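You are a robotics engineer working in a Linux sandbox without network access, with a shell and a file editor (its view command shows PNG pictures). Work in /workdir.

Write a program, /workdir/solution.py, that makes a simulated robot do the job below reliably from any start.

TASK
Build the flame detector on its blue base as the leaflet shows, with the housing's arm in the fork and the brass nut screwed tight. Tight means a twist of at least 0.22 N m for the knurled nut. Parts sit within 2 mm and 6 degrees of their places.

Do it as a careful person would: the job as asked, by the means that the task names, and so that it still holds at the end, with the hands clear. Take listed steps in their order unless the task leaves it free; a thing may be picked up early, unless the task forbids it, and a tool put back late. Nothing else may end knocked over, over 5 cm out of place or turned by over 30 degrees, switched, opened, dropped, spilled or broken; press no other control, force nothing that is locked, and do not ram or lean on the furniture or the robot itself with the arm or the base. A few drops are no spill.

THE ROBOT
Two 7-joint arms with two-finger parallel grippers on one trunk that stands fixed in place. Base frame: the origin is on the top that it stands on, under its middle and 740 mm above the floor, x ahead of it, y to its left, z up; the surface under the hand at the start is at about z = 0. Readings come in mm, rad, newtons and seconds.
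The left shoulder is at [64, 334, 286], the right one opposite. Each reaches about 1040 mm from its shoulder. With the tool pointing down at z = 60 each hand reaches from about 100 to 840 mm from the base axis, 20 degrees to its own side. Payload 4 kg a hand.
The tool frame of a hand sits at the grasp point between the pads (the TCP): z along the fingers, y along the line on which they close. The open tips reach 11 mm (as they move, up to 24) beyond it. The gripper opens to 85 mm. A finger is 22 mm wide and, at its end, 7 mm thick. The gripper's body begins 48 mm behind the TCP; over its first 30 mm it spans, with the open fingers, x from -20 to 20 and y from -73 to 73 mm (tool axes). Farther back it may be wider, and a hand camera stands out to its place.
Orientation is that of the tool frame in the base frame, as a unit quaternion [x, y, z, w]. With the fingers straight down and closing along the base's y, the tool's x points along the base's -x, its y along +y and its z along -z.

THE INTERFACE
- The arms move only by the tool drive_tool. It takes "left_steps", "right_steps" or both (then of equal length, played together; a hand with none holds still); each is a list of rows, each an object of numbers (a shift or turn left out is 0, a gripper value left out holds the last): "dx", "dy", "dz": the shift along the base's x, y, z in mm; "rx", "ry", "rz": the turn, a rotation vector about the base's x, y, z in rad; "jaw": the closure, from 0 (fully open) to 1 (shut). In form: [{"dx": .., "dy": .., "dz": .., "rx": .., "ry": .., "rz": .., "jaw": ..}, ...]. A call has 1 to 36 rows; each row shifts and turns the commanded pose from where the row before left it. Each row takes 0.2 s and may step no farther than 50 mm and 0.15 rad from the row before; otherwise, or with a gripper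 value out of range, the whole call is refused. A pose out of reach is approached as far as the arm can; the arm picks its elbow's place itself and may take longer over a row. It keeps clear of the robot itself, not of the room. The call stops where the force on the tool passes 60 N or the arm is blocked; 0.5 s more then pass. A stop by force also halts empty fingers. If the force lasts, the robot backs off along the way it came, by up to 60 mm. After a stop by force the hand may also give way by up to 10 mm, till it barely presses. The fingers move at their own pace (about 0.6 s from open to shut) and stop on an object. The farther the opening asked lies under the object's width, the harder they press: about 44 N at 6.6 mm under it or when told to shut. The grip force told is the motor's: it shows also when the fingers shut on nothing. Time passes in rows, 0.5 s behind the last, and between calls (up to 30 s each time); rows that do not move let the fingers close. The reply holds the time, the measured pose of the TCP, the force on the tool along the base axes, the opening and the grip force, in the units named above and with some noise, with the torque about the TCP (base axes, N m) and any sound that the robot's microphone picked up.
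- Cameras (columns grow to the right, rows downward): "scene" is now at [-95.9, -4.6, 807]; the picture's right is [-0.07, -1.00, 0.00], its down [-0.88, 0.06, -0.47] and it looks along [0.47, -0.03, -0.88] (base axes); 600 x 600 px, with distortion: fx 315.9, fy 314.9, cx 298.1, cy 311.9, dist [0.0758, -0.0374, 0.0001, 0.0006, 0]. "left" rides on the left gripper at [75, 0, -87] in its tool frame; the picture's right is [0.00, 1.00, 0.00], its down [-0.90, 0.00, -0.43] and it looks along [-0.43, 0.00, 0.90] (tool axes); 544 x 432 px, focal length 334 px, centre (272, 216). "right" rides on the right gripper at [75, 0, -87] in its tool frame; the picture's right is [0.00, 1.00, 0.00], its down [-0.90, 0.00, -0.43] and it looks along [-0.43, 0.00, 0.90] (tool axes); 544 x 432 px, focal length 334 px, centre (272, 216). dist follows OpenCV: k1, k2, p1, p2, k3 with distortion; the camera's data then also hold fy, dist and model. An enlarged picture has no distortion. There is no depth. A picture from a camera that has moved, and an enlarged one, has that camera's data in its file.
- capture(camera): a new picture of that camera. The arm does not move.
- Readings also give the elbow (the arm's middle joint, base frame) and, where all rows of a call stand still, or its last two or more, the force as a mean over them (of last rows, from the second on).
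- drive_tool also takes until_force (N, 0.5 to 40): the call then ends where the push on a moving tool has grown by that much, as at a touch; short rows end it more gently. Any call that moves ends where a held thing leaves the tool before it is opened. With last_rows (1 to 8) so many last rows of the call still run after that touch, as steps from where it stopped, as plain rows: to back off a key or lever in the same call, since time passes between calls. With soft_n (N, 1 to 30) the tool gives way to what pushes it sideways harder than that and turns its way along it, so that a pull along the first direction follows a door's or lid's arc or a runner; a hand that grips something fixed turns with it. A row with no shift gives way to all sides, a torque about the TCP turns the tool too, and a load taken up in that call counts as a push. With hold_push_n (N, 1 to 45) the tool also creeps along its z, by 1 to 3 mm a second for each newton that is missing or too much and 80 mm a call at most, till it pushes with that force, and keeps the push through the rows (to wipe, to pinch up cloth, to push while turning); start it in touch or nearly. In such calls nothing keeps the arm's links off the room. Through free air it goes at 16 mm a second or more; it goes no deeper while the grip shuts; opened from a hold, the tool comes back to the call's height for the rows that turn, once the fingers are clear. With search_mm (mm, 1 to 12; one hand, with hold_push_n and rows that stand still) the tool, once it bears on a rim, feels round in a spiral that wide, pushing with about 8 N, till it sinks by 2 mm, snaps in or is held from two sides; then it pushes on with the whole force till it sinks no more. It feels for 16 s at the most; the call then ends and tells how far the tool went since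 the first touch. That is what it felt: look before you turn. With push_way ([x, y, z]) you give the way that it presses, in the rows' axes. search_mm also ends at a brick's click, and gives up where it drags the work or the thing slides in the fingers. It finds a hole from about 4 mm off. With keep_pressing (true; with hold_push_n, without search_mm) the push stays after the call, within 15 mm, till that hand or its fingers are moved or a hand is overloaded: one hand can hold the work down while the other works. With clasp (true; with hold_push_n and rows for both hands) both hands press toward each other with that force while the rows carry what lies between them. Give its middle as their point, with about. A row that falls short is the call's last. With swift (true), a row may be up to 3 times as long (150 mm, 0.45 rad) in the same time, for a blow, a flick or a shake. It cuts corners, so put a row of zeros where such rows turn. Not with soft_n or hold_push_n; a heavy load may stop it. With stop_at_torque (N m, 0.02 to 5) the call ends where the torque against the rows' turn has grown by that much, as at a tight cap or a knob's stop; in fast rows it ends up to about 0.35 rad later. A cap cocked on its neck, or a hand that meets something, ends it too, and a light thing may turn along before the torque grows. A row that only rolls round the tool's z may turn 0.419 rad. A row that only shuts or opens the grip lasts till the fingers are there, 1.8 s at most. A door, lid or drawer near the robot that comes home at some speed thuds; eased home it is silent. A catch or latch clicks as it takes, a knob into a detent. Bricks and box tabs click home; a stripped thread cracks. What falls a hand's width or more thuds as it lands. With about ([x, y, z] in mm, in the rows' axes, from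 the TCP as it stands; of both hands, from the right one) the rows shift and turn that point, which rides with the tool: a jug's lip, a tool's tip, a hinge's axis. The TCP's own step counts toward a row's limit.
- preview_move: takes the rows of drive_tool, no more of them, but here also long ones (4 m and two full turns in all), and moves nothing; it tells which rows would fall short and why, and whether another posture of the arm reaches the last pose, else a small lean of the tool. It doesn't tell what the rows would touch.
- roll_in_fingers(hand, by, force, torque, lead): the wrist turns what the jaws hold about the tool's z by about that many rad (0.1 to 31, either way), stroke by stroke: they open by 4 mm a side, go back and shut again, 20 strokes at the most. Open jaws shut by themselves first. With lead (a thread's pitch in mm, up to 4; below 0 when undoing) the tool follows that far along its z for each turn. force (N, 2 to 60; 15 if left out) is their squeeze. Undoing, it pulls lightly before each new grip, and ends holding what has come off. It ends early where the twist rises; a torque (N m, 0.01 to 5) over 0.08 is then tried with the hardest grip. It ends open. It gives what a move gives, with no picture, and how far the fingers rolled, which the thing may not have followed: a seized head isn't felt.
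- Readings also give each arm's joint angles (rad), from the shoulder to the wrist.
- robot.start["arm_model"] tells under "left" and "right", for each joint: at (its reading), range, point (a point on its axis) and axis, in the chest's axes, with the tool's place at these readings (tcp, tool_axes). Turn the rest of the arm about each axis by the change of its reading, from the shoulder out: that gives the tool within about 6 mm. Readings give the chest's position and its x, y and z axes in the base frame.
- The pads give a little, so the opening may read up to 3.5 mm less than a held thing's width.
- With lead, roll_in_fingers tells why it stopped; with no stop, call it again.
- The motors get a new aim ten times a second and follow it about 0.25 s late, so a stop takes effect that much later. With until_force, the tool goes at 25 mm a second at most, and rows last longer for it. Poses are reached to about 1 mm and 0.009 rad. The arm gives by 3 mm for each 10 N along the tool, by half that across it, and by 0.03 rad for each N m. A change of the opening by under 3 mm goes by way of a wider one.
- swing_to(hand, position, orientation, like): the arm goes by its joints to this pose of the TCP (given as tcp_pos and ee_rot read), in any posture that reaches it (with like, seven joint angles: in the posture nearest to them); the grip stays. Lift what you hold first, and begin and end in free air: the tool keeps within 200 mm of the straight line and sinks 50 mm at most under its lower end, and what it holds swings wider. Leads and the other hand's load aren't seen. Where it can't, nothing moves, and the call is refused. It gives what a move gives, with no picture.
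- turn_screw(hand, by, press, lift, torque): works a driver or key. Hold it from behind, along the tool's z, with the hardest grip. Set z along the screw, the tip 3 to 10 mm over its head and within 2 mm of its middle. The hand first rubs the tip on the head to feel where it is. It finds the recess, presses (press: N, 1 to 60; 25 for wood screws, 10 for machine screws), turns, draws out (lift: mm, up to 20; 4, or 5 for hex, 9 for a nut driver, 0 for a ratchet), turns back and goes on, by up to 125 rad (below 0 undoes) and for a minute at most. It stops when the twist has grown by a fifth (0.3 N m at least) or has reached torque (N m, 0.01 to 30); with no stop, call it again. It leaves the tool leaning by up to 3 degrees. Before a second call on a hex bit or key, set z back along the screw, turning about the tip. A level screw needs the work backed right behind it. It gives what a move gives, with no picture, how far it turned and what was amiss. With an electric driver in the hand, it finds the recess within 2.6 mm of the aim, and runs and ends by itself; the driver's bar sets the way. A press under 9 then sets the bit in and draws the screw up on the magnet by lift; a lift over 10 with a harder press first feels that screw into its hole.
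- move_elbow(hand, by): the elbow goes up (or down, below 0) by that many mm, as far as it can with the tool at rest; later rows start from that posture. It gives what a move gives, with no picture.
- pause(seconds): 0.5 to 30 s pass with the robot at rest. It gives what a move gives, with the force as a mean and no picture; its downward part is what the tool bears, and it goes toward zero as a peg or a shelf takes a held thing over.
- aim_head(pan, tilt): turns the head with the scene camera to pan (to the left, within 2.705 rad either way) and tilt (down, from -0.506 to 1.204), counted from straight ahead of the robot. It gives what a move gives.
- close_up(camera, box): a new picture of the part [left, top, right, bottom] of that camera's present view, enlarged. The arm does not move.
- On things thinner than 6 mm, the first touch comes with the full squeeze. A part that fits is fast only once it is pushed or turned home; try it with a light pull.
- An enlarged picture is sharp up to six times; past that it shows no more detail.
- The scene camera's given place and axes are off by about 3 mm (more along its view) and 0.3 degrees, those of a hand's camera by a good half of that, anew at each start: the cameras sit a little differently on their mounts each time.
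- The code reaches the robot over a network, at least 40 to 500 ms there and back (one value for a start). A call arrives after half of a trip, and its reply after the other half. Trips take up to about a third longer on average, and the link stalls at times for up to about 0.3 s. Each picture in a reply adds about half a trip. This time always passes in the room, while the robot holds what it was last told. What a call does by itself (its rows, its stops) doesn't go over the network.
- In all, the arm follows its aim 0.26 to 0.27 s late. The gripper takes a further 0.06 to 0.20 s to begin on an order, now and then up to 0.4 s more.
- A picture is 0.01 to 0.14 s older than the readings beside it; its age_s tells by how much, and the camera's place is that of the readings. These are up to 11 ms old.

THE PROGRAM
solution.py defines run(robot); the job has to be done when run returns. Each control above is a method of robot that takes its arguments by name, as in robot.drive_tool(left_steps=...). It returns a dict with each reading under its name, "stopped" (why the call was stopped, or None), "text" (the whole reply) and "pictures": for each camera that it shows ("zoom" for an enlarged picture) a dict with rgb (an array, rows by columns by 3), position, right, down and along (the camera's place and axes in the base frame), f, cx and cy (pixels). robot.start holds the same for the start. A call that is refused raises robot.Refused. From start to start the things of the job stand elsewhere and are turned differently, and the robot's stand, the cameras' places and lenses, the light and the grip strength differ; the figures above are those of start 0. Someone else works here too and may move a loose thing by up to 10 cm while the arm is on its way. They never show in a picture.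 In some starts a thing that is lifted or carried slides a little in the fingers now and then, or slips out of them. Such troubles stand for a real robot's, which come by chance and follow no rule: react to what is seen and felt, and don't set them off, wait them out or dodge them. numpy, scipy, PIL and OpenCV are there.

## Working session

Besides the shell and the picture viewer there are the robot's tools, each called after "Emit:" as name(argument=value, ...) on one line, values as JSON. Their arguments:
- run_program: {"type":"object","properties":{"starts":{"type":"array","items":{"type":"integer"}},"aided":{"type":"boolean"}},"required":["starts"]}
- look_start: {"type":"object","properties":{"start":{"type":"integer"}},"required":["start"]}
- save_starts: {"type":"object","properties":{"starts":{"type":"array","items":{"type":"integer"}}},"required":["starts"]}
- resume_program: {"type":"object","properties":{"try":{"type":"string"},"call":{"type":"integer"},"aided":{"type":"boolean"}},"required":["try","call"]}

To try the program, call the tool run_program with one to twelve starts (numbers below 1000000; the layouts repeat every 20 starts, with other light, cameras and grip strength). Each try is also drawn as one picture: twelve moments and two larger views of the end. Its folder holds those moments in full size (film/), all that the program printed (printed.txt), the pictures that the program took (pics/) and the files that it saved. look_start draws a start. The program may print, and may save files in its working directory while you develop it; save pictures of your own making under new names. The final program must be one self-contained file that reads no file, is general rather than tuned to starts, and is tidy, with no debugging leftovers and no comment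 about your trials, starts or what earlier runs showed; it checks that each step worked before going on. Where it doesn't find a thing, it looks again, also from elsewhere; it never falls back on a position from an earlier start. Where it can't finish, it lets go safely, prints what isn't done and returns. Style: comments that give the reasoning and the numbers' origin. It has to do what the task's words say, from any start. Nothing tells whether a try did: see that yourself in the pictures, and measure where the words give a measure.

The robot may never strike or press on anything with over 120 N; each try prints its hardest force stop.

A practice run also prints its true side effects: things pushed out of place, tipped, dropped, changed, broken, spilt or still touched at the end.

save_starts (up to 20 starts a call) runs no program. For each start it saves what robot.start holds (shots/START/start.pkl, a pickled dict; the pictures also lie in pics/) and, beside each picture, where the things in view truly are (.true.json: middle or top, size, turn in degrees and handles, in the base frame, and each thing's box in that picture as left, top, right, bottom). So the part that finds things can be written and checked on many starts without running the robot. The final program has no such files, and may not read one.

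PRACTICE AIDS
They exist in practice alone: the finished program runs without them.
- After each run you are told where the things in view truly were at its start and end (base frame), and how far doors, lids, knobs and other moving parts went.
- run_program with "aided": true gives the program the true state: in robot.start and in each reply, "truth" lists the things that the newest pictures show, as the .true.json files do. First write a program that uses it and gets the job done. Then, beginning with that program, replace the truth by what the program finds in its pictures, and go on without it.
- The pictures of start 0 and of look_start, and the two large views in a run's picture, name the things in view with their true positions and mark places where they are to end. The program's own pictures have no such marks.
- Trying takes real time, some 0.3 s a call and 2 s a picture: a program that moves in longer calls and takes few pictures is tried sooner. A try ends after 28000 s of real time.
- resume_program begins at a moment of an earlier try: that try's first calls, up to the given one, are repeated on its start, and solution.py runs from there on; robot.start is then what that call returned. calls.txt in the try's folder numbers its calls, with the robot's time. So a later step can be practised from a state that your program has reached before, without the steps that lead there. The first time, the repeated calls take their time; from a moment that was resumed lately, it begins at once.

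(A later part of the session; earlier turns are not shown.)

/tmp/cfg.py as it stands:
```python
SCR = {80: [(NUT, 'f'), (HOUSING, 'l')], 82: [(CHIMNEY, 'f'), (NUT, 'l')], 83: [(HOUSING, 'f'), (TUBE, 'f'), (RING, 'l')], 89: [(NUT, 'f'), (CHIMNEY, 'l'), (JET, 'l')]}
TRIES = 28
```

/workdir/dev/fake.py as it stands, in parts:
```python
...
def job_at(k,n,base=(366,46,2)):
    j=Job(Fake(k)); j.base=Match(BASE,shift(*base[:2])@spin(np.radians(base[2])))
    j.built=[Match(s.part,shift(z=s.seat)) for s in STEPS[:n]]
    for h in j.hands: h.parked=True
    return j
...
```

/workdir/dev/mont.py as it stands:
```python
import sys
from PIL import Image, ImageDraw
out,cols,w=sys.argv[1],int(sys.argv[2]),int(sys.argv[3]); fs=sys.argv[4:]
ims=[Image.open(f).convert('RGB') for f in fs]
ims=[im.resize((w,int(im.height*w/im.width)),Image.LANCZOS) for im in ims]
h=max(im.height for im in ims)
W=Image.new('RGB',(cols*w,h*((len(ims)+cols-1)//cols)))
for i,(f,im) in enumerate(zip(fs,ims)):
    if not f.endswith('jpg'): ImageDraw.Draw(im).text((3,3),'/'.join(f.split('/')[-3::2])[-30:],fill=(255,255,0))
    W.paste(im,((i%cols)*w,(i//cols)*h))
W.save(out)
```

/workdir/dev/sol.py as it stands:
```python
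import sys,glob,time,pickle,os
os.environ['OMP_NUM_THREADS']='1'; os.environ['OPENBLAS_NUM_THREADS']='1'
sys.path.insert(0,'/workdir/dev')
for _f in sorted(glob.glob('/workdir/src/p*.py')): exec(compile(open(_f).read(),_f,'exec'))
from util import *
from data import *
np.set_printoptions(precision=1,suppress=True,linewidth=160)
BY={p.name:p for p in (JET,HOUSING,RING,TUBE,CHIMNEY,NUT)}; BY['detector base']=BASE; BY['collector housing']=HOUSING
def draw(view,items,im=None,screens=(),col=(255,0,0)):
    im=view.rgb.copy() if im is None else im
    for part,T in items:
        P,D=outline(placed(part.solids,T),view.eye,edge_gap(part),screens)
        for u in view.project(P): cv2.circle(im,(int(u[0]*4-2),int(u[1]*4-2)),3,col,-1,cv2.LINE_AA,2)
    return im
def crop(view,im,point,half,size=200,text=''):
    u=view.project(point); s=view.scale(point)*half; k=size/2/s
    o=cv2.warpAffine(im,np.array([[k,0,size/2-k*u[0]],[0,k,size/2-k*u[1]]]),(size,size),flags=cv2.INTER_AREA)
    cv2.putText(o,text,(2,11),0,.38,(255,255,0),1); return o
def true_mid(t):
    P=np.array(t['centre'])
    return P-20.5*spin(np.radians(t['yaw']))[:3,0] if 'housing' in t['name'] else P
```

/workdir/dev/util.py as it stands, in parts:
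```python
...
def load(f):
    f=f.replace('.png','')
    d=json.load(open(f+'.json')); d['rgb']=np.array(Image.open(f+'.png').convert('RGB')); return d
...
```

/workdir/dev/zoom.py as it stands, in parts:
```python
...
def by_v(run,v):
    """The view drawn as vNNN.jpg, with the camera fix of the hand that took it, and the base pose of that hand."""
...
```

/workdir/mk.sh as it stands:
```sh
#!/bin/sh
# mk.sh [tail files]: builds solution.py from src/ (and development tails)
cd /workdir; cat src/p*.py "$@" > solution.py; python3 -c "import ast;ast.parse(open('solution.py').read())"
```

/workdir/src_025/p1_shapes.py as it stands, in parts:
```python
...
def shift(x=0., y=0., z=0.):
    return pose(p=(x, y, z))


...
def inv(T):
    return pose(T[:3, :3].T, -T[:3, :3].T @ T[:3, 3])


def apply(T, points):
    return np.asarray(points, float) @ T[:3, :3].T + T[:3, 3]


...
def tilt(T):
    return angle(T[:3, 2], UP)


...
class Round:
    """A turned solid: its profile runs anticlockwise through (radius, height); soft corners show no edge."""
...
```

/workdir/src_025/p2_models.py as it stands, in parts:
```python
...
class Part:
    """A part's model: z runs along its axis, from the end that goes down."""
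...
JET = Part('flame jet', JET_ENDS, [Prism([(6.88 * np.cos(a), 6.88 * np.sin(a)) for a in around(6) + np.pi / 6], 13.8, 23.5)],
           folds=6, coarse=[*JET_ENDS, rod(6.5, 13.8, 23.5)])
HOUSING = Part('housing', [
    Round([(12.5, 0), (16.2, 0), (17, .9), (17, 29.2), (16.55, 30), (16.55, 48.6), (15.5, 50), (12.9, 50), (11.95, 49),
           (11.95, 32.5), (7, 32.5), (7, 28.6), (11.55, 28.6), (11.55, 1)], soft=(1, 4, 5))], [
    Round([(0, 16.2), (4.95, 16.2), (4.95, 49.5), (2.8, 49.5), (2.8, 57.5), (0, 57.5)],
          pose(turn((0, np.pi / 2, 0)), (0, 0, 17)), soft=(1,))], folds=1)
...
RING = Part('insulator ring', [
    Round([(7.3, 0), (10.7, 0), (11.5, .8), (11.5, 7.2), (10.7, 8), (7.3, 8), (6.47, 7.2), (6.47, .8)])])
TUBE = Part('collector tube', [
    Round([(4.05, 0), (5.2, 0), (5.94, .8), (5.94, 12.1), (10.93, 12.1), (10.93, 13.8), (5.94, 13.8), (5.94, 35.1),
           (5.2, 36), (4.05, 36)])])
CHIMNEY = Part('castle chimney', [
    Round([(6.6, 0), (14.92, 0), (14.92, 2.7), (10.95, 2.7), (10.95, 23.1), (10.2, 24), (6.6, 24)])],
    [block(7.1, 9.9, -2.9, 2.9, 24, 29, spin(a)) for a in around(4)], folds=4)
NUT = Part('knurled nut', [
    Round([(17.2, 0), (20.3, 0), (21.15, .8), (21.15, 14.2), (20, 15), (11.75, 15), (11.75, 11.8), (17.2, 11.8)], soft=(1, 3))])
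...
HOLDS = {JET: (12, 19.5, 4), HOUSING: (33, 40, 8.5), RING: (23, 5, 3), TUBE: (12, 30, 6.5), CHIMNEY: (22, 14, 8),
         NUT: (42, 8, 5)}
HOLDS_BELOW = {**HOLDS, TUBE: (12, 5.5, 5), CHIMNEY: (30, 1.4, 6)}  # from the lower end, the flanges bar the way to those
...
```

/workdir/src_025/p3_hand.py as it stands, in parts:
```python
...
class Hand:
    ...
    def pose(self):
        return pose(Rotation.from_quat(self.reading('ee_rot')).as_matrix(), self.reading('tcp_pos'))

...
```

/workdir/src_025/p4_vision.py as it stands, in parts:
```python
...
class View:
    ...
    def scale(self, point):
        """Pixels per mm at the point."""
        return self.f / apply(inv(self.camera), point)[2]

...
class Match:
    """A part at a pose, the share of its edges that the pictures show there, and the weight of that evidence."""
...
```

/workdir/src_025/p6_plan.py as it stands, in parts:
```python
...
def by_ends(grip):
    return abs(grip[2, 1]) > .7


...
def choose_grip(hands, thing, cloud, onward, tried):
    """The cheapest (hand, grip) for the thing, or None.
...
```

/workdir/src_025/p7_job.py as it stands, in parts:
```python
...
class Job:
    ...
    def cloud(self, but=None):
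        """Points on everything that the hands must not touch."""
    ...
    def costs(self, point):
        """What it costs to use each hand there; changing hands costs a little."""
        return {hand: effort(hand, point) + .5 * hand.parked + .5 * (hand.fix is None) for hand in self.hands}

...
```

```bash
cd /workdir/dev; cat fake.py; cat t_plan.py | head -40
```

```text
from sol import *
class Fake:
    Refused=ValueError
    def __init__(s,k): s.start=pickle.load(open(f'/workdir/shots/{k}/start.pkl','rb'))
def job_at(k,n,base=(366,46,2)):
    j=Job(Fake(k)); j.base=Match(BASE,shift(*base[:2])@spin(np.radians(base[2])))
    j.built=[Match(s.part,shift(z=s.seat)) for s in STEPS[:n]]
    for h in j.hands: h.parked=True
    return j
def lying(part,x,y,head,t=None,roll=0,floor=0):
    t=t or {TUBE:103,JET:90,CHIMNEY:101}.get(part,90)
    T=spin(np.radians(head))@pose(turn((0,np.radians(t),0)))@spin(roll)
    T=shift(x,y,0)@shift(*-apply(T,part.middle))@T
    return Match(part,shift(z=floor-apply(T,part.skin)[:,2].min())@T)
from fake import *
rng=np.random.default_rng(int(sys.argv[1])); N=int(sys.argv[2])
for n in map(int,sys.argv[3]):
  step=STEPS[n]; part=step.part; out=[]
  for i in range(N):
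    j=job_at(12,n,(rng.uniform(160,360),rng.uniform(-100,100),rng.uniform(-180,180)))
    j.fixtures=[Match(BOARD,shift(310,200)@spin(-1.57)),Match(SOCKET_BOARD,shift(310,-200)@spin(-1.57)),Match(LEAFLET,shift(473,0)@spin(-1.57)),Match(BOXES[0],shift(580,385)),Match(BOXES[1],shift(580,-385))]
    j.fixtures=[f for f in j.fixtures if f.part not in (BOARD,SOCKET_BOARD) or np.linalg.norm(f.middle-j.base.middle)>150]
    while True:
        x,y=rng.uniform(90,450),rng.uniform(-380,380)
        th=lying(part,x,y,rng.uniform(-180,180),t=float(os.environ.get('T',0)) or None,roll=np.pi/2 if part is HOUSING else 0,floor=floor_at(np.array([x,y,0]),j.fixtures))
        if cKDTree(j.cloud()).query(apply(th.pose,part.skin))[0].min()>.7 and np.linalg.norm(th.middle-j.base.middle)>80: break
    r=''; t0=time.time()
    for k in range(4):
        j.loose=[th]
        try: h,G=j.plan(step,th) or (_ for _ in ()).throw(Trouble())
        except Trouble: r+='X(%d,%d h%d b%d,%d)'%(*th.middle[:2],np.degrees(heading(th.pose[:3,2])),*j.base.middle[:2]); break
        r+='%d'%abs(round(np.degrees(np.arctan2(np.hypot(*G[:2,2]),-G[2,2]))))
        j.loose=[]
        if j.landings(h,step,G,j.cloud()): r+='!'; break
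        h.state[h.name+'_opening']=span(part,G)[0]; r+='e'*int(by_ends(G)); h.load=righted(Match(part,inv(G))); goal=choose_rest(h,j.hands,j.cloud())
        if goal is None: r+='R'; break
        T=goal@h.load.pose; h.load=None; r+='>'
        if tilt(T)<.9 : th=Match(part,shift(*T[:2,3]))
        else: th=lying(part,*apply(T,part.middle)[:2],np.degrees(heading(T[:3,2])),roll=np.pi/2 if part is HOUSING else 0)
    out.append(r+' (%.0fs)'%(time.time()-t0))
  print(part.name,out,flush=True)
```

```bash
cd /workdir/dev; cat > t_scr.py <<'E'
from fake import *
_leans=leans
for part,mode in [(NUT,'f'),(HOUSING,'l'),(CHIMNEY,'f'),(NUT,'l'),(HOUSING,'f'),(TUBE,'f'),(RING,'l'),(CHIMNEY,'l'),(JET,'l')]:
    F = pose(np.diag([1., -1., -1.]), (0, 0, part.height))
    flipped = Part('x', [Round([(0, 0), (1, 0), (1, 1), (0, 1)])]); flipped.skin = apply(F, part.skin); flipped.height = part.height; flipped.middle = part.middle; HOLDS[flipped] = HOLDS_BELOW[part]; HOLDS_BELOW[flipped] = HOLDS[part]
    def leans(load):
        found = _leans(Match(flipped, load.pose @ F))
        return found if mode == 'f' else sorted([(c - 20, T, s) for c, T, s in _leans(load) if not s], key=lambda f: f[0])
    j=job_at(12,0,(250,0,0)); thing=Match(part,shift(400,-150)); t0=time.time()
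    r=choose_grip(j.costs(thing.middle), thing, j.cloud(thing), lambda h, g: min((f[0] for f in leans(Match(part, inv(g)))), default=np.inf), j.tried)
    h,G=r; c,T,s=leans(Match(part,inv(G)))[0]
    print(part.name,mode,'grip %.0f'%np.degrees(np.arccos(-G[2,2])),'ends',by_ends(G),'-> tilt %.0f'%np.degrees(tilt(T@inv(G))),'%.0fs'%(time.time()-t0),flush=True)
E
python3 t_scr.py
```

```text
knurled nut f grip 32 ends False -> tilt 90 5s
housing l grip 32 ends False -> tilt 90 5s
castle chimney f grip 32 ends False -> tilt 90 18s
knurled nut l grip 32 ends False -> tilt 90 1s
housing f grip 32 ends False -> tilt 90 35s
collector tube f grip 32 ends False -> tilt 90 7s
insulator ring l grip 10 ends False -> tilt 67 1s
castle chimney l grip 32 ends False -> tilt 90 4s
flame jet l grip 32 ends False -> tilt 90 4s
```

```bash
cd /workdir; ./mk.sh dev/trace_tail.py dev/scr_tail.py /tmp/cfg.py
```

```text
(no output)
```

Emit:
run_program(starts=[80,82,83,89])

```text
start 80: the program ran to its end; ended at 856 s after 523 calls; force stops 0; side effects: none; picture: runs/026_start80/film.png
truly, at the start (base frame, mm): detector base middle [244.0, 19.0, 33.0], turned -64.0 degrees; flame jet middle [430.0, -246.0, 18.0], turned 5.0 degrees; collector housing middle [278.0, 205.0, 33.0], turned -90.0 degrees; insulator ring middle [271.0, -351.0, 4.0], turned -82.0 degrees; collector tube middle [372.0, -9.0, 18.0], turned -6.0 degrees; insulator ring middle [421.0, -157.0, 4.0], turned -43.0 degrees; castle chimney middle [495.0, 269.0, 15.0], turned -117.0 degrees; knurled nut middle [350.0, 165.0, 16.0], turned -90.0 degrees; flame detector leaflet middle [558.0, -65.0, 133.0], turned -90.0 degrees; detector small parts board middle [295.0, -178.0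, 11.0], turned -82.0 degrees; green wipes box middle [580.0, 385.0, 40.0], turned -82.0 degrees; detector metal parts board middle [310.0, 200.0, 4.0], turned -90.0 degrees; purple glove carton middle [580.0, -385.0, 35.0], turned -96.0 degrees
truly, at the end (base frame, mm): detector base middle [244.0, 19.0, 33.0], turned -64.0 degrees; collector housing middle [253.0, 0.0, 65.0], turned -65.0 degrees; collector tube middle [245.0, 19.0, 86.0], turned -18.0 degrees; castle chimney middle [245.0, 19.0, 104.0], turned -157.0 degrees; knurled nut middle [244.0, 19.0, 89.0], turned 124.0 degrees; centrifuge stop key middle [451.0, 804.0, 166.0], slid to -0.0 (shut 0.0, open 2.0); green wipes box middle [580.0, 385.0, 40.0], turned -82.0 degrees; purple glove carton middle [580.0, -385.0, 35.0], turned -96.0 degrees; centrifuge start key middle [451.0, 844.0, 166.0], slid to -0.0 (shut 0.0, open 2.0)
truly, parts that move: centrifuge stop key slides from 0 (shut) to 2 (open) mm: -0 at the start, -0 to -0 on the way, -0 at the end; centrifuge start key slides from 0 (shut) to 2 (open) mm: -0 at the start, -0 to -0 on the way, -0 at the end
The detector is built and its nut is tight.

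start 82: the program ran to its end; ended at 1766 s after 1059 calls; force stops 0; side effects: none; picture: runs/026_start82/film.png
truly, at the start (base frame, mm): detector base middle [268.0, 24.0, 33.0], turned 90.0 degrees; flame jet middle [184.0, -99.0, 26.0], turned 177.0 degrees; collector housing middle [228.0, 255.0, 33.0], turned -90.0 degrees; insulator ring middle [387.0, 79.0, 4.0], turned 174.0 degrees; collector tube middle [203.0, -289.0, 18.0], turned 42.0 degrees; insulator ring middle [349.0, -88.0, 10.0], turned -178.0 degrees; castle chimney middle [290.0, 164.0, 19.0], turned -116.0 degrees; knurled nut middle [143.0, 98.0, 8.0], turned -54.0 degrees; green wipes box middle [530.0, 435.0, 40.0], turned -82.0 degrees; flame detector leaflet middle [522.0, 101.0, 133.0], turned -90.0 degrees; detector small parts board middle [260.0, -150.0, 11.0], turned -90.0 degrees; detector metal parts board middle [260.0, 250.0, 4.0], turned -90.0 degrees; purple glove carton middle [530.0, -335.0, 35.0], turned -96.0 degrees
truly, at the end (base frame, mm): detector base middle [268.0, 24.0, 33.0], turned 90.0 degrees; collector housing middle [268.0, 44.0, 65.0], turned 90.0 degrees; castle chimney middle [270.0, 23.0, 104.0], turned 0.0 degrees; knurled nut middle [381.0, -289.0, 8.0], turned 147.0 degrees; green wipes box middle [530.0, 435.0, 40.0], turned -82.0 degrees; purple glove carton middle [530.0, -335.0, 35.0], turned -96.0 degrees; detector metal parts board middle [260.0, 250.0, 4.0], turned -90.0 degrees
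truly, parts that move: centrifuge stop key slides from 0 (shut) to 2 (open) mm: -0 at the start, -0 to -0 on the way, -0 at the end
Not done: knurled nut. The last trouble: the knurled nut is no longer where it was seen.

start 83: the program ran to its end; ended at 607 s after 350 calls; force stops 0; side effects: fid ring1 is still touched; picture: runs/026_start83/film.png
truly, at the start (base frame, mm): detector base middle [337.0, -68.0, 33.0], turned -100.0 degrees; flame jet middle [409.0, -286.0, 18.0], turned 30.0 degrees; collector housing middle [411.0, 266.0, 25.0], turned 7.0 degrees; insulator ring middle [233.0, -190.0, 12.0], turned -70.0 degrees; collector tube middle [359.0, -243.0, 26.0], turned -13.0 degrees; insulator ring middle [333.0, -339.0, 4.0], turned -153.0 degrees; castle chimney middle [433.0, 138.0, 15.0], turned -72.0 degrees; knurled nut middle [393.0, 69.0, 12.0], turned 150.0 degrees; flame detector leaflet middle [577.0, -33.0, 133.0], turned -93.0 degrees; detector metal parts board middle [310.0, 150.0, 4.0], turned -90.0 degrees; detector small parts board middle [310.0, -250.0, 11.0], turned -90.0 degrees; green wipes box middle [580.0, 335.0, 40.0], turned -82.0 degrees; purple glove carton middle [580.0, -435.0, 35.0], turned -96.0 degrees
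truly, at the end (base frame, mm): detector base middle [337.0, -68.0, 33.0], turned -100.0 degrees; collector housing middle [149.0, -196.0, 12.0], turned -60.0 degrees; insulator ring middle [233.0, -190.0, 12.0], turned -70.0 degrees; collector tube middle [143.0, 159.0, 9.0], turned -80.0 degrees; insulator ring middle [196.0, 308.0, 60.0], turned 151.0 degrees; castle chimney middle [433.0, 138.0, 15.0], turned -72.0 degrees; knurled nut middle [393.0, 69.0, 12.0], turned 150.0 degrees; detector metal parts board middle [310.0, 150.0, 4.0], turned -90.0 degrees; centrifuge stop key middle [452.0, 754.0, 166.0], slid to -0.0 (shut 0.0, open 2.0); green wipes box middle [580.0, 335.0, 40.0], turned -82.0 degrees; centrifuge start key middle [452.0, 794.0, 166.0], slid to -0.0 (shut 0.0, open 2.0)
truly, parts that move: centrifuge stop key slides from 0 (shut) to 2 (open) mm: -0 at the start, -0 to -0 on the way, -0 at the end; centrifuge start key slides from 0 (shut) to 2 (open) mm: -0 at the start, -0 to -0 on the way, -0 at the end
"solution.py", line 1845, in recover
  File "solution.py", line 1742, in set_down
<run_path>.Trouble: there is no room to put the insulator ring down

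start 89: the program ran to its end; ended at 1286 s after 762 calls; force stops 0; side effects: none; picture: runs/026_start89/film.png
truly, at the start (base frame, mm): detector base middle [217.0, -75.0, 33.0], turned 80.0 degrees; flame jet middle [425.0, -384.0, 18.0], turned 116.0 degrees; collector housing middle [469.0, 285.0, 25.0], turned 104.0 degrees; insulator ring middle [302.0, -184.0, 12.0], turned 158.0 degrees; collector tube middle [459.0, -296.0, 18.0], turned -118.0 degrees; insulator ring middle [470.0, -132.0, 4.0], turned -77.0 degrees; castle chimney middle [436.0, 146.0, 23.0], turned 159.0 degrees; knurled nut middle [469.0, -61.0, 8.0], turned -88.0 degrees; flame detector leaflet middle [619.0, -83.0, 133.0], turned -86.0 degrees; detector small parts board middle [360.0, -250.0, 11.0], turned -90.0 degrees; detector metal parts board middle [360.0, 150.0, 4.0], turned -90.0 degrees; green wipes box middle [630.0, 335.0, 40.0], turned -82.0 degrees; purple glove carton middle [630.0, -435.0, 35.0], turned -96.0 degrees
truly, at the end (base frame, mm): detector base middle [217.0, -75.0, 33.0], turned 80.0 degrees; collector housing middle [220.0, -54.0, 65.0], turned 81.0 degrees; collector tube middle [217.0, -75.0, 86.0], turned -112.0 degrees; insulator ring middle [216.0, -74.0, 76.0], turned -83.0 degrees; castle chimney middle [216.0, -74.0, 104.0], turned -99.0 degrees; knurled nut middle [217.0, -75.0, 89.0], turned -56.0 degrees; detector small parts board middle [360.0, -250.0, 11.0], turned -90.0 degrees
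truly, parts that move: centrifuge stop key slides from 0 (shut) to 2 (open) mm: -0 at the start, -0 to -0 on the way, -0 at the end
The detector is built and its nut is tight.
```

```bash
cd /workdir; ./ev.sh 026 | cut -c1-3000
```

```text
== /workdir/runs/026_start80
survey SAB knurled nut tilt 0 l32/32 set_down stop@#43 SAB knurled nut tilt 89 l90/30 v12:chec0.57/0.8 v13:chec0.57/0.5 v14:held0.56/1.1 set_down stop@#62 SAB knurled nut tilt 179 SAB housing tilt 0 l32/32 set_down stop@#85 SAB housing tilt 89 SAB scrambled survey | jet: r0/0 | housing: l32/57 FALSE POSITIVE | ring: r0/0 | tube: r0/0 | ring: l0/0 pv !!travel left hand has no clear way; survey | ring: l0/0 | chimney: l0/0 | nut: none l45/59 v94:chec0.48/1.1 !!check knurled nut is no longer where it was seen; survey | nut: none l0/11 v97:chec0.57/2.5 v98:chec0.54/0.3 set_down stop@#425 | nut: none r45/44 set_down stop@#450 | nut: r32/57 TEXT ['the right forearm leant on something, up to 53 N'] stop@#460 TEXT ['the right forearm leant on something, up to 28 N'] TEXT ['the right forearm leant on something, up to 46 N'] TEXT ['the right forearm leant on something, up to 50 N'] TEXT ['the right forearm leant on something, up to 64 N'] stop@#464 !!pick right  1 (right hand): blocked (forearm on something outside); survey | nut: r57/36 v115:aim_0.54/0.7 screw rof rof rof calls 523 cpu 212.114096006
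== /workdir/runs/026_start82
survey SAB castle chimney tilt 22 l32/27 set_down SAB castle chimney tilt 101 r57/22 set_down stop@#75 SAB castle chimney tilt 180 SAB knurled nut tilt 0 r32/32 set_down stop@#97 !!find knurled nut is not where it was seen; SAB trouble Trouble('the knurled nut is not where it was seen') survey pv SAB knurled nut tilt 168 SAB scrambled survey | jet: l0/0 | housing: r0/0 v43:held0.57/1.5 | ring: r0/0 | tube: l0/0 | ring: l20/23 | chimney: none r45/45 set_down | chimney: l57/44 v86:aim_0.07/2.3 v87:aim_0.49/1.4 !!aim_at base is not where it was; set_down survey pv | chimney: r0/0 | nut: none r0/12 v100:chec0.56/3.4 v101:chec0.54/0.1 set_down stop@#519 | nut: none r45/32 v105:chec0.29/0.8 !!check knurled nut is no longer where it was seen; survey | nut: none l57/43 v108:chec0.29/0.1 !!check knurled nut is no longer where it was seen; survey | nut: none l45/31 v111:chec0.30/1.4 !!check knurled nut is no longer where it was seen; survey | nut: l57/43 v114:chec0.30/0.2 !!check knurled nut is no longer where it was seen; survey | nut: none r0/14 v117:chec0.38/0.5 !!check knurled nut is no longer where it was seen; survey | nut: none l45/30 v120:chec0.30/0.6 !!check knurled nut is no longer where it was seen; survey | nut: none r0/13 v123:chec0.40/1.4 !!check knurled nut is no longer where it was seen; survey | nut: l57/42 pv !!travel left hand has no clear way; survey | nut: none l45/31 v128:chec0.28/0.6 !!check knurled nut is no longer where it was seen; survey | nut: none r0/14 v131:chec0.41/0.6 !!check knurled nut is no longer where it was seen; survey | nut: none r0/14 v134:chec0.40/0.9 !!check knurled nut is no longer where it was seen; survey | nut: l57/42 v137:chec0.30/0.2 !!check knurled nut is no longer where it was seen; survey | nut: none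 l45/31 v140:chec0.31/0.9 !!check knurled nut is no longer where it was seen; survey | nut: none r0/14 v143:chec0.67/3.3 v144:chec0.56/0.7 set_down stop@#938 | nut: none r45/33 v148:chec0.29/0.5 !!check knurled nut is no longer where it was seen; survey | nut: none l45/30 v151:chec0.30/0.9 !!check knurled nut is no longer where it was seen; survey | nut: none l45/33 v154:chec0.23/0.2 !!check knurled nut is no longer where it was seen; survey | nut: r45/33 v157:chec0.29/1.3 !!check knurled nut is no longer where it was seen; survey | nut: none l45/30 v160:chec0.28/0.9 !!check knurled nut is no longer where it was seen; calls 1059 cpu 543.255864355
== /workdir/runs/026_start83
survey SAB housing tilt 0 l32/32 set_down stop@#47 SAB housing tilt 90 l57/33 set_down stop@#66 !!find housing is not where it was seen; SAB trouble Trouble('the housing is not where it was seen') survey SAB housing tilt 90 l57/33 set_down stop@#116 SAB housing tilt 91 l57/33 set_down stop@#137 SAB collector tube tilt 0 r32/32 set_down SAB collector tube tilt 103 r45/57 set_down SAB collector tube tilt 102 r45/57 set_down SAB collector tube tilt 102 r45/57 set_down SAB collector tube tilt 102 r45/57 set_down SAB insulator ring tilt 0 r0/0 set_down stop@#271 SAB insulator ring tilt 0 r10/10 set_down SAB insulator ring tilt 0 r0/0 set_down stop@#313 SAB insulator ring tilt 0 r0/0 set_down stop@#332 SAB insulator ring tilt 0 r0/0 set_down !!set_down there is no room to put insulator ring down; SAB trouble Trouble('there is no room to put the insulator ring down') set_down !!set_down there is no room to put insulator ring down; File "solution.py", line 2039, in _scramble File "solution.py", line 1742, in set_down File "solution.py", line 2017, in run File "solution.py", line 2048, in _run File "solution.py",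 line 2041, in _scramble File "solution.py", line 1845, in recover File "solution.py", line 1742, in set_down calls 350 cpu 214.895900602
== /workdir/runs/026_start89
survey SAB knurled nut tilt 0 r32/32 set_down stop@#44 SAB knurled nut tilt 92 r90/1 v13:chec0.56/0.5 set_down stop@#65 SAB knurled nut tilt 169 SAB castle chimney tilt 0 r32/32 set_down SAB castle chimney tilt 101 SAB flame jet tilt 0 r32/32 set_down stop@#112 SAB flame jet tilt 90 SAB scrambled survey | jet: !!find flame jet is not where it was seen; survey | jet: find_strayed v35:insp0.24/1.4 r32/58 | housing: l0/0 | ring: r0/0 | tube: r0/0 | ring: r0/0 stop@#320 !!travel right  8 (right hand): held thing left tool; survey | ring: find_strayed v80:insp0.41/1.6 l0/0 | chimney: r45/56 v96:aim_0.42/2.2 | nut: none l57/40 !!travel swing_to was refused: it found no way there; nothing moved; survey !!survey swing_to was refused: it found no way there; nothing moved; survey | nut: none r45/34 v105:chec0.39/3.0 !!check knurled nut is no longer where it was seen; survey | nut: none r57/43 v108:chec0.41/1.9 !!check knurled nut is no longer where it was seen; survey | nut: l45/34 pv !!travel left hand has no clear way; survey | nut: none l45/32 v113:chec0.46/0.3 !!check knurled nut is no longer where it was seen; survey | nut: none r45/32 v116:chec0.52/3.4 set_down | nut: !!find knurled nut is not where it was seen; survey | nut: find_strayed v123:insp0.28/4.4 l45/45 v140:aim_0.51/0.6 v141:aim_0.52/0.4 stop@#673 F9@#674 v144:aim_0.45/0.3 v145:aim_0.47/0.5 stop@#686 v148:aim_0.31/1.0 v149:aim_0.44/0.7 !!aim_at base is not where it was; set_down stop@#697 survey | nut: r0/0 screw r15.3 r3.80 r0.19 calls 762 cpu 283.211248817
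```

```bash
cd /workdir; R=runs/026_start82; python3 dev/mont.py m.png 4 400 $R/v098.jpg $R/v099.jpg $R/v100.jpg $R/v101.jpg $R/v104.jpg $R/v105.jpg $R/v107.jpg $R/v108.jpg $R/v116.jpg $R/v117.jpg $R/v142.jpg $R/v143.jpg; grep -v PREVIEW $R/log.txt | grep -A22 "v98 " | cut -c1-150 | sed 's/  */ /g'; grep -B8 -A12 "#460" runs/026_start80/log.txt | cut -c1-230 | sed 's/  */ /g'
```

```text
 recognise v98 knurled nut sh 0.56 sc 67 [178.2 120.7 18.2] t12.3 h-26 tilt 168
 v99 with_face nut sh 0.56 sc 42 [176.4 120.7 9.8] t19.2 h-27 moved [ 1.4 -0.2 6.3]
> plan knurled nut knurled nut
 grip None cpu 3.4
 grip ('right', '[ 0. -0. -9.2] t0.0 h-37', 'world', '[180.2 120.5 27.2] t12.3 h12') cpu 3.4
 (plan cpu 7)
> pick right knurled nut 
 #508 settle x0 [193.7 118.8 91.4] t12.5 h12 err [-0.3 -0.9 0.7] q3 -0.46 q7 -1.10
 v100 check nut sh 0.56 sc 46 [174.8 121.2 15.8] t1.7 h-26 moved [-3.4 0.5 -2.3]
 #510 settle x0 [175.6 121.2 45.5] t1.8 h12 err [ 0.1 -0.5 1.5] q3 -0.31 q7 -1.36
 #511 t810 r drive n5 {'until_force': 5} -> [175.4 120.4 25.9] t1.8 h12 err [ 0.4 -1. 0.9] rot 0.3 F [0.1 0.2 0. ] op 51.6 gf 0 q3 -0.29 q7 -1.37 
 #512 settle x1 [174.4 120.9 24.9] t1.8 h12 err [-0.6 -0.5 -0.1] q3 -0.29 q7 -1.38
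 v101 check nut sh 0.54 sc 61 [174.7 121.3 15.7] t1.8 h-26 moved [-0.1 0.1 -0.1]
 #514 t816 r drive n1 -> [174.4 121. 24.9] t1.7 h12 err [-0.6 -0.4 -0.1] rot 0.4 F [0.3 0. 0.4] op 41.4 gf 36 q3 -0.29 q7 -1.38 
 v102 held sh 0.58 [174.6 122.5 47.3] t2.0 h-26 moved [-0.3 1. 1.1]
 load [ 0.5 -1. 8. ] t1.1 h37
 (pick cpu 5)
> insert right knurled nut
> set_down right
 #518 settle x0 [ 377. -310.4 70.1] t39.9 h-90 err [-2.1 -0.9 -0.7] q3 -0.06 q7 -0.37
 #519 t833 r drive n14 {'until_force': 4} -> [ 378.2 -310. 30.7] t39.8 h-90 err [-0.9 -0.5 1.4] rot 0.4 F [-0.1 0.4 1. ] op 41.4 gf 36 q3 -0.08
 #520 t835 r drive n1 -> [ 378.2 -310. 30.7] t39.8 h-90 err [0. 0. 0.] rot 0.0 F [-0.8 0.4 -0.1] op 51.7 gf 0 q3 -0.08 q7 -0.29 
 (set_down cpu 5)
 recognise v105 knurled nut sh 0.59 sc 58 [ 376. -328.9 22.1] t88.7 h-63 tilt 89
 v106 with_face nut sh 0.51 sc 49 [ 376.1 -313.7 22.4] t88.9 h-59 moved [-0. 0.1 -0.1]
> plan knurled nut knurled nut
 grip ('right', '[ 8.8 2.3 22.6] t32.0 h14', 'world', '[ 378.5 -306.5 31.4] t57.9 h-68') cpu 0.6
> pick right knurled nut 
 #458 settle x0 [ 387.9 -251.6 65.6] t57.8 h-69 err [ 0.3 0.6 -0.4] q3 -1.32 q7 -1.03
 v107 check nut sh 0.62 sc 91 [ 375.9 -328. 20.2] t89.5 h-36 moved [-0.2 0.9 -1.9]
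 TEXT ['the right forearm leant on something, up to 53 N']
 #460 t676 r drive n1 -> [ 387.1 -271.2 52.2] t56.4 h-70 err [ 4.9 11.1 8.7] rot 2.5 F [ 0.3 0.8 -0.9] op 50.4 gf 0 q3 -1.40 q7 -1.05 stopped in row 1 (right hand): the arm was blocked (forearm on something outside); the com
 TEXT ['the right forearm leant on something, up to 28 N']
 TEXT ['the right forearm leant on something, up to 46 N']
 TEXT ['the right forearm leant on something, up to 50 N']
 TEXT ['the right forearm leant on something, up to 64 N']
 #464 t680 r drive n1 -> [ 383.6 -278. 46.5] t58.0 h-69 err [1.4 4.3 3. ] rot 0.7 F [-0.5 -0.7 0.4] op 50.4 gf 0 q3 -1.46 q7 -1.09 stopped in row 1 (right hand): the arm was blocked (forearm on something outside); the com
!! TROUBLE in pick the right arm was stopped in row 1 (right hand): the arm was blocked (forearm on something outside); the commanded pose is now the measured one
> recover
> survey
> rise right
 #469 t690 r swing n0 -> [ 299.4 -480.3 360.2] t0.1 h0 err [ -0.6 -80.3 60.2] rot 0.3 F [-0.7 0.3 0.5] op 50.4 gf 0 q3 -0.01 q7 0.57 
 base 0.57 504 [243. 18.4 -0. ] t0.0 h-64
 knurled nut 0.71 130 [ 376.8 -328.6 19.7] t89.7 h-180
```

View /workdir/m.png

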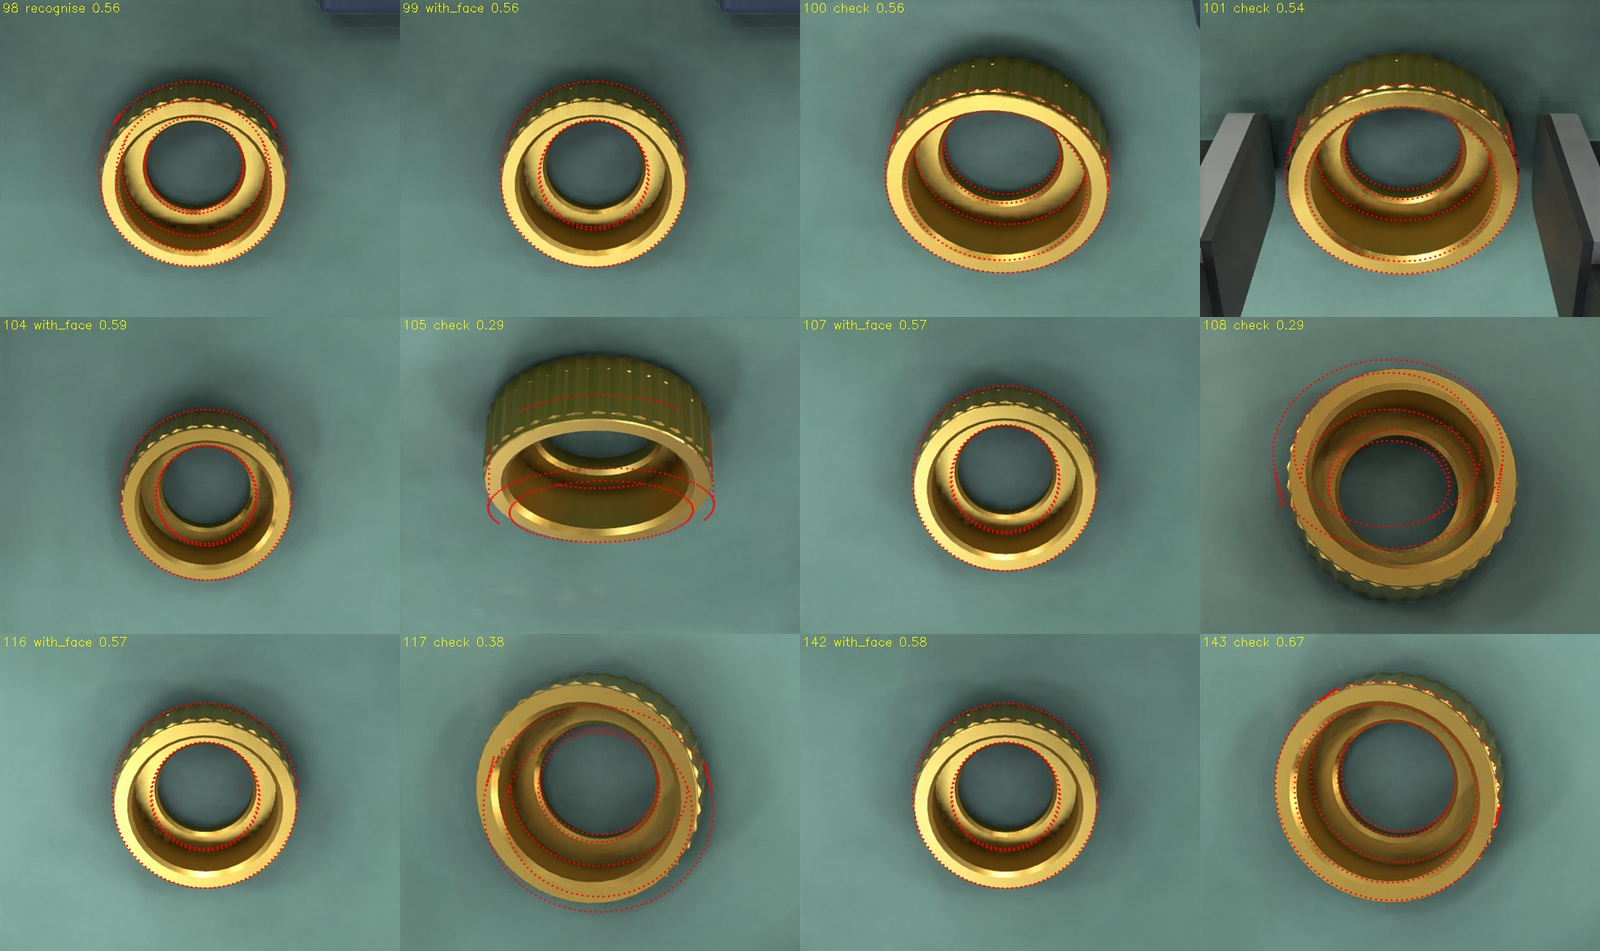

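```bash
cd /workdir/dev; cat zoom.py; grep -n "fix" ../runs/026_start82/log.txt | cut -c1-120; grep -n "recognise v1[0-4][0-9] kn\| v1[0-4][0-9] check nut\|^> pick.*nut" ../runs/026_start82/log.txt | cut -c1-110 | sed 's/  */ /g' | head -50
```

```text
from sol import *
import json,re
from PIL import Image
def zoom(run,n,fix=(0,0,0,0,0,0)):
    calls=[int(l.split()[0]) for l in open('/workdir/runs/%s/calls.txt'%run) if 'close_up' in l]
    n=int(sorted(glob.glob('/workdir/runs/%s/pics/*zoom.png'%run),key=lambda f:int(f.split('/')[-1].split('_')[0]))[calls.index(n)].split('/')[-1].split('_')[0])
    d='/workdir/runs/%s/pics/%03d_zoom'%(run,n); p=json.load(open(d+'.json')); p['rgb']=np.array(Image.open(d+'.png').convert('RGB'))
    return view_of(p,nudge(np.r_[fix[:3],np.radians(fix[3:])/10]))
def at(x,y,z,h): return shift(x,y,z)@spin(np.radians(h))
_th={}
def by_v(run,v):
    """The view drawn as vNNN.jpg, with the camera fix of the hand that took it, and the base pose of that hand."""
    d='/workdir/runs/'+run; small=lambda f: np.array(Image.open(f).convert('L').resize((40,32)),float)
    if run not in _th: _th[run]={f:small(f) for f in glob.glob(d+'/pics/*zoom.png')}
    t=small(d+'/v%03d.jpg'%v); f=min(_th[run],key=lambda f:np.abs(_th[run][f]-t).mean())
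    p=json.load(open(f[:-3]+'json')); p['rgb']=np.array(Image.open(f).convert('RGB'))
    fixes={}; num=lambda s:[float(x) for x in re.findall(r'-?\d+\.?\d*',s)]; hand=None
    for l in open(d+'/log.txt'):
        if l.startswith(('> calibrate','> pick','> insert','> set_down')): hand=l.split()[2][0]
        if m:=re.match(r'  #\d+ t\d+ (\w) drive',l): hand=m.group(1)
        if l.startswith('    fix'): fixes[hand]=num(l)
        if re.search(r'\bv%d '%v,l): break
    x=fixes[hand]
    return view_of(p,nudge(np.r_[x[:3],np.radians(x[3:6])/10])),at(*x[6:9],x[10])
22:    fix [-0.   1.7 -1.7] [-0.1  1.3  0.7] [266.9  23.1  -0. ] t0.0 h90
53:    fix [ 2.9  0.4 -0.7] [-1.5 -1.2 -1.1] [268.4  24.3  -0. ] t0.0 h90
83:> pick right knurled nut 
532:> pick right knurled nut 
534: v100 check nut sh 0.56 sc 46 [174.8 121.2 15.8] t1.7 h-26 moved [-3.4 0.5 -2.3]
538: v101 check nut sh 0.54 sc 61 [174.7 121.3 15.7] t1.8 h-26 moved [-0.1 0.1 -0.1]
552: recognise v103 knurled nut sh 0.58 sc 70 [ 378.1 -295.8 18.9] t12.2 h-54 tilt 168
558:> pick right knurled nut 
560: v105 check nut sh 0.29 sc 5 [ 378.3 -295.3 18.2] t11.8 h-54 moved [ 0.2 0.4 -0.8]
573: recognise v106 knurled nut sh 0.54 sc 68 [ 381.3 -291.3 17. ] t14.5 h19 tilt 165
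579:> pick left knurled nut 
583: v108 check nut sh 0.29 sc -26 [ 381.2 -291.2 16.9] t16.6 h20 moved [-0.1 0.1 -0.1]
596: recognise v109 knurled nut sh 0.54 sc 62 [ 381.5 -291.3 16.9] t14.3 h20 tilt 166
602:> pick left knurled nut 
606: v111 check nut sh 0.30 sc -4 [ 380.5 -291.6 15.5] t13.0 h20 moved [-1. -0.2 -1.4]
619: recognise v112 knurled nut sh 0.54 sc 65 [ 381.6 -291.4 16.7] t14.5 h21 tilt 166
623:> pick left knurled nut 
627: v114 check nut sh 0.30 sc -18 [ 381.4 -291.2 16.6] t16.1 h21 moved [-0.2 0.2 -0.1]
640: recognise v115 knurled nut sh 0.54 sc 67 [ 381.7 -291.4 17. ] t14.3 h21 tilt 166
646:> pick right knurled nut 
648: v117 check nut sh 0.38 sc -0 [ 382.2 -291.5 17.1] t14.8 h21 moved [ 0.5 -0.1 0.1]
661: recognise v118 knurled nut sh 0.55 sc 70 [ 381.6 -291.2 16.9] t15.0 h-28 tilt 165
667:> pick left knurled nut 
671: v120 check nut sh 0.30 sc 2 [ 381.3 -291.3 16.2] t16.6 h-29 moved [-0.2 -0.1 -0.6]
684: recognise v121 knurled nut sh 0.53 sc 59 [ 381.5 -291.3 16.9] t13.5 h20 tilt 166
690:> pick right knurled nut 
692: v123 check nut sh 0.40 sc 6 [ 380.5 -290.9 15.5] t12.5 h20 moved [-1. 0.4 -1.4]
705: recognise v124 knurled nut sh 0.55 sc 73 [ 381.5 -291. 17.1] t15.2 h-28 tilt 165
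709:> pick left knurled nut 
782: recognise v126 knurled nut sh 0.55 sc 72 [ 381.5 -291.2 16.7] t14.5 h23 tilt 166
788:> pick left knurled nut 
792: v128 check nut sh 0.28 sc -0 [ 381.3 -291.3 16.1] t16.6 h23 moved [-0.2 -0.1 -0.6]
805: recognise v129 knurled nut sh 0.54 sc 64 [ 381.6 -291.2 16.8] t14.7 h21 tilt 165
811:> pick right knurled nut 
813: v131 check nut sh 0.41 sc -2 [ 382. -290.6 17. ] t14.4 h21 moved [0.4 0.6 0.1]
826: recognise v132 knurled nut sh 0.54 sc 66 [ 381.5 -291. 17. ] t14.8 h-28 tilt 165
832:> pick right knurled nut 
834: v134 check nut sh 0.40 sc 8 [ 380.8 -290.7 16.1] t12.9 h-27 moved [-0.7 0.4 -0.9]
847: recognise v135 knurled nut sh 0.55 sc 70 [ 381.5 -291.3 16.9] t14.8 h21 tilt 165
851:> pick left knurled nut 
855: v137 check nut sh 0.30 sc -25 [ 381.3 -291.3 16.9] t16.1 h21 moved [-0.2 0. -0. ]
868: recognise v138 knurled nut sh 0.54 sc 66 [ 381.3 -291.2 16.8] t14.3 h-39 tilt 166
874:> pick left knurled nut 
878: v140 check nut sh 0.31 sc 3 [ 381.7 -290.9 17.7] t13.4 h-39 moved [0.3 0.3 0.9]
891: recognise v141 knurled nut sh 0.53 sc 63 [ 381.6 -291.1 16.7] t14.0 h22 tilt 166
897:> pick right knurled nut 
899: v143 check nut sh 0.67 sc 86 [ 378.2 -291.3 14.7] t0.6 h21 moved [-3.3 -0.2 -2.1]
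903: v144 check nut sh 0.56 sc 62 [ 378.4 -292. 14.5] t0.6 h21 moved [ 0.2 -0.7 -0.2]
917: recognise v146 knurled nut sh 0.56 sc 68 [ 381.7 -292.5 16.6] t12.0 h-123 tilt 168
923:> pick right knurled nut 
925: v148 check nut sh 0.29 sc -3 [ 381.4 -292.3 16.1] t12.3 h-123 moved [-0.2 0.2 -0.5]
938: recognise v149 knurled nut sh 0.54 sc 69 [ 384.8 -288.9 16.7] t14.8 h22 tilt 165
```

```bash
cd /workdir/dev; cat > t_nut.py <<'E'
from zoom import *
from scipy.optimize import minimize
run='026_start82'
vs=[103,105,106,108,111,114,117,120,123,143,144]
V={v:by_v(run,v)[0] for v in vs}
pickle.dump({v:(w.rgb,w.camera,w.f,w.centre) for v,w in V.items()},open('/tmp/nutviews.pkl','wb'))
ims=[]
for v in (106,108,117,143,105,144):
    w=V[v]; ims.append(cv2.resize(w.rgb,None,fx=1,fy=1)); print(v,w.eye,w.rgb.shape,w.scale(np.array([378.5,-291.5,8])))
Image.fromarray(np.vstack([np.hstack(ims[:3]),np.hstack(ims[3:])])).save('/workdir/m.png')
E
python3 t_nut.py
```

```text
106 [ 452.  -293.6  177.4] (432, 544, 3) 5.70954378479544
108 [ 327.5 -262.6  189.4] (432, 544, 3) 7.106432573487547
117 [ 370.6 -230.5  188.7] (432, 544, 3) 7.084216146950949
143 [ 371.6 -230.4  188.7] (432, 544, 3) 7.088710890191763
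105 [ 381.4 -138.3  113. ] (432, 544, 3) 7.148946977643952
144 [ 327.5 -228.3  113.6] (432, 544, 3) 7.165985240121139
```

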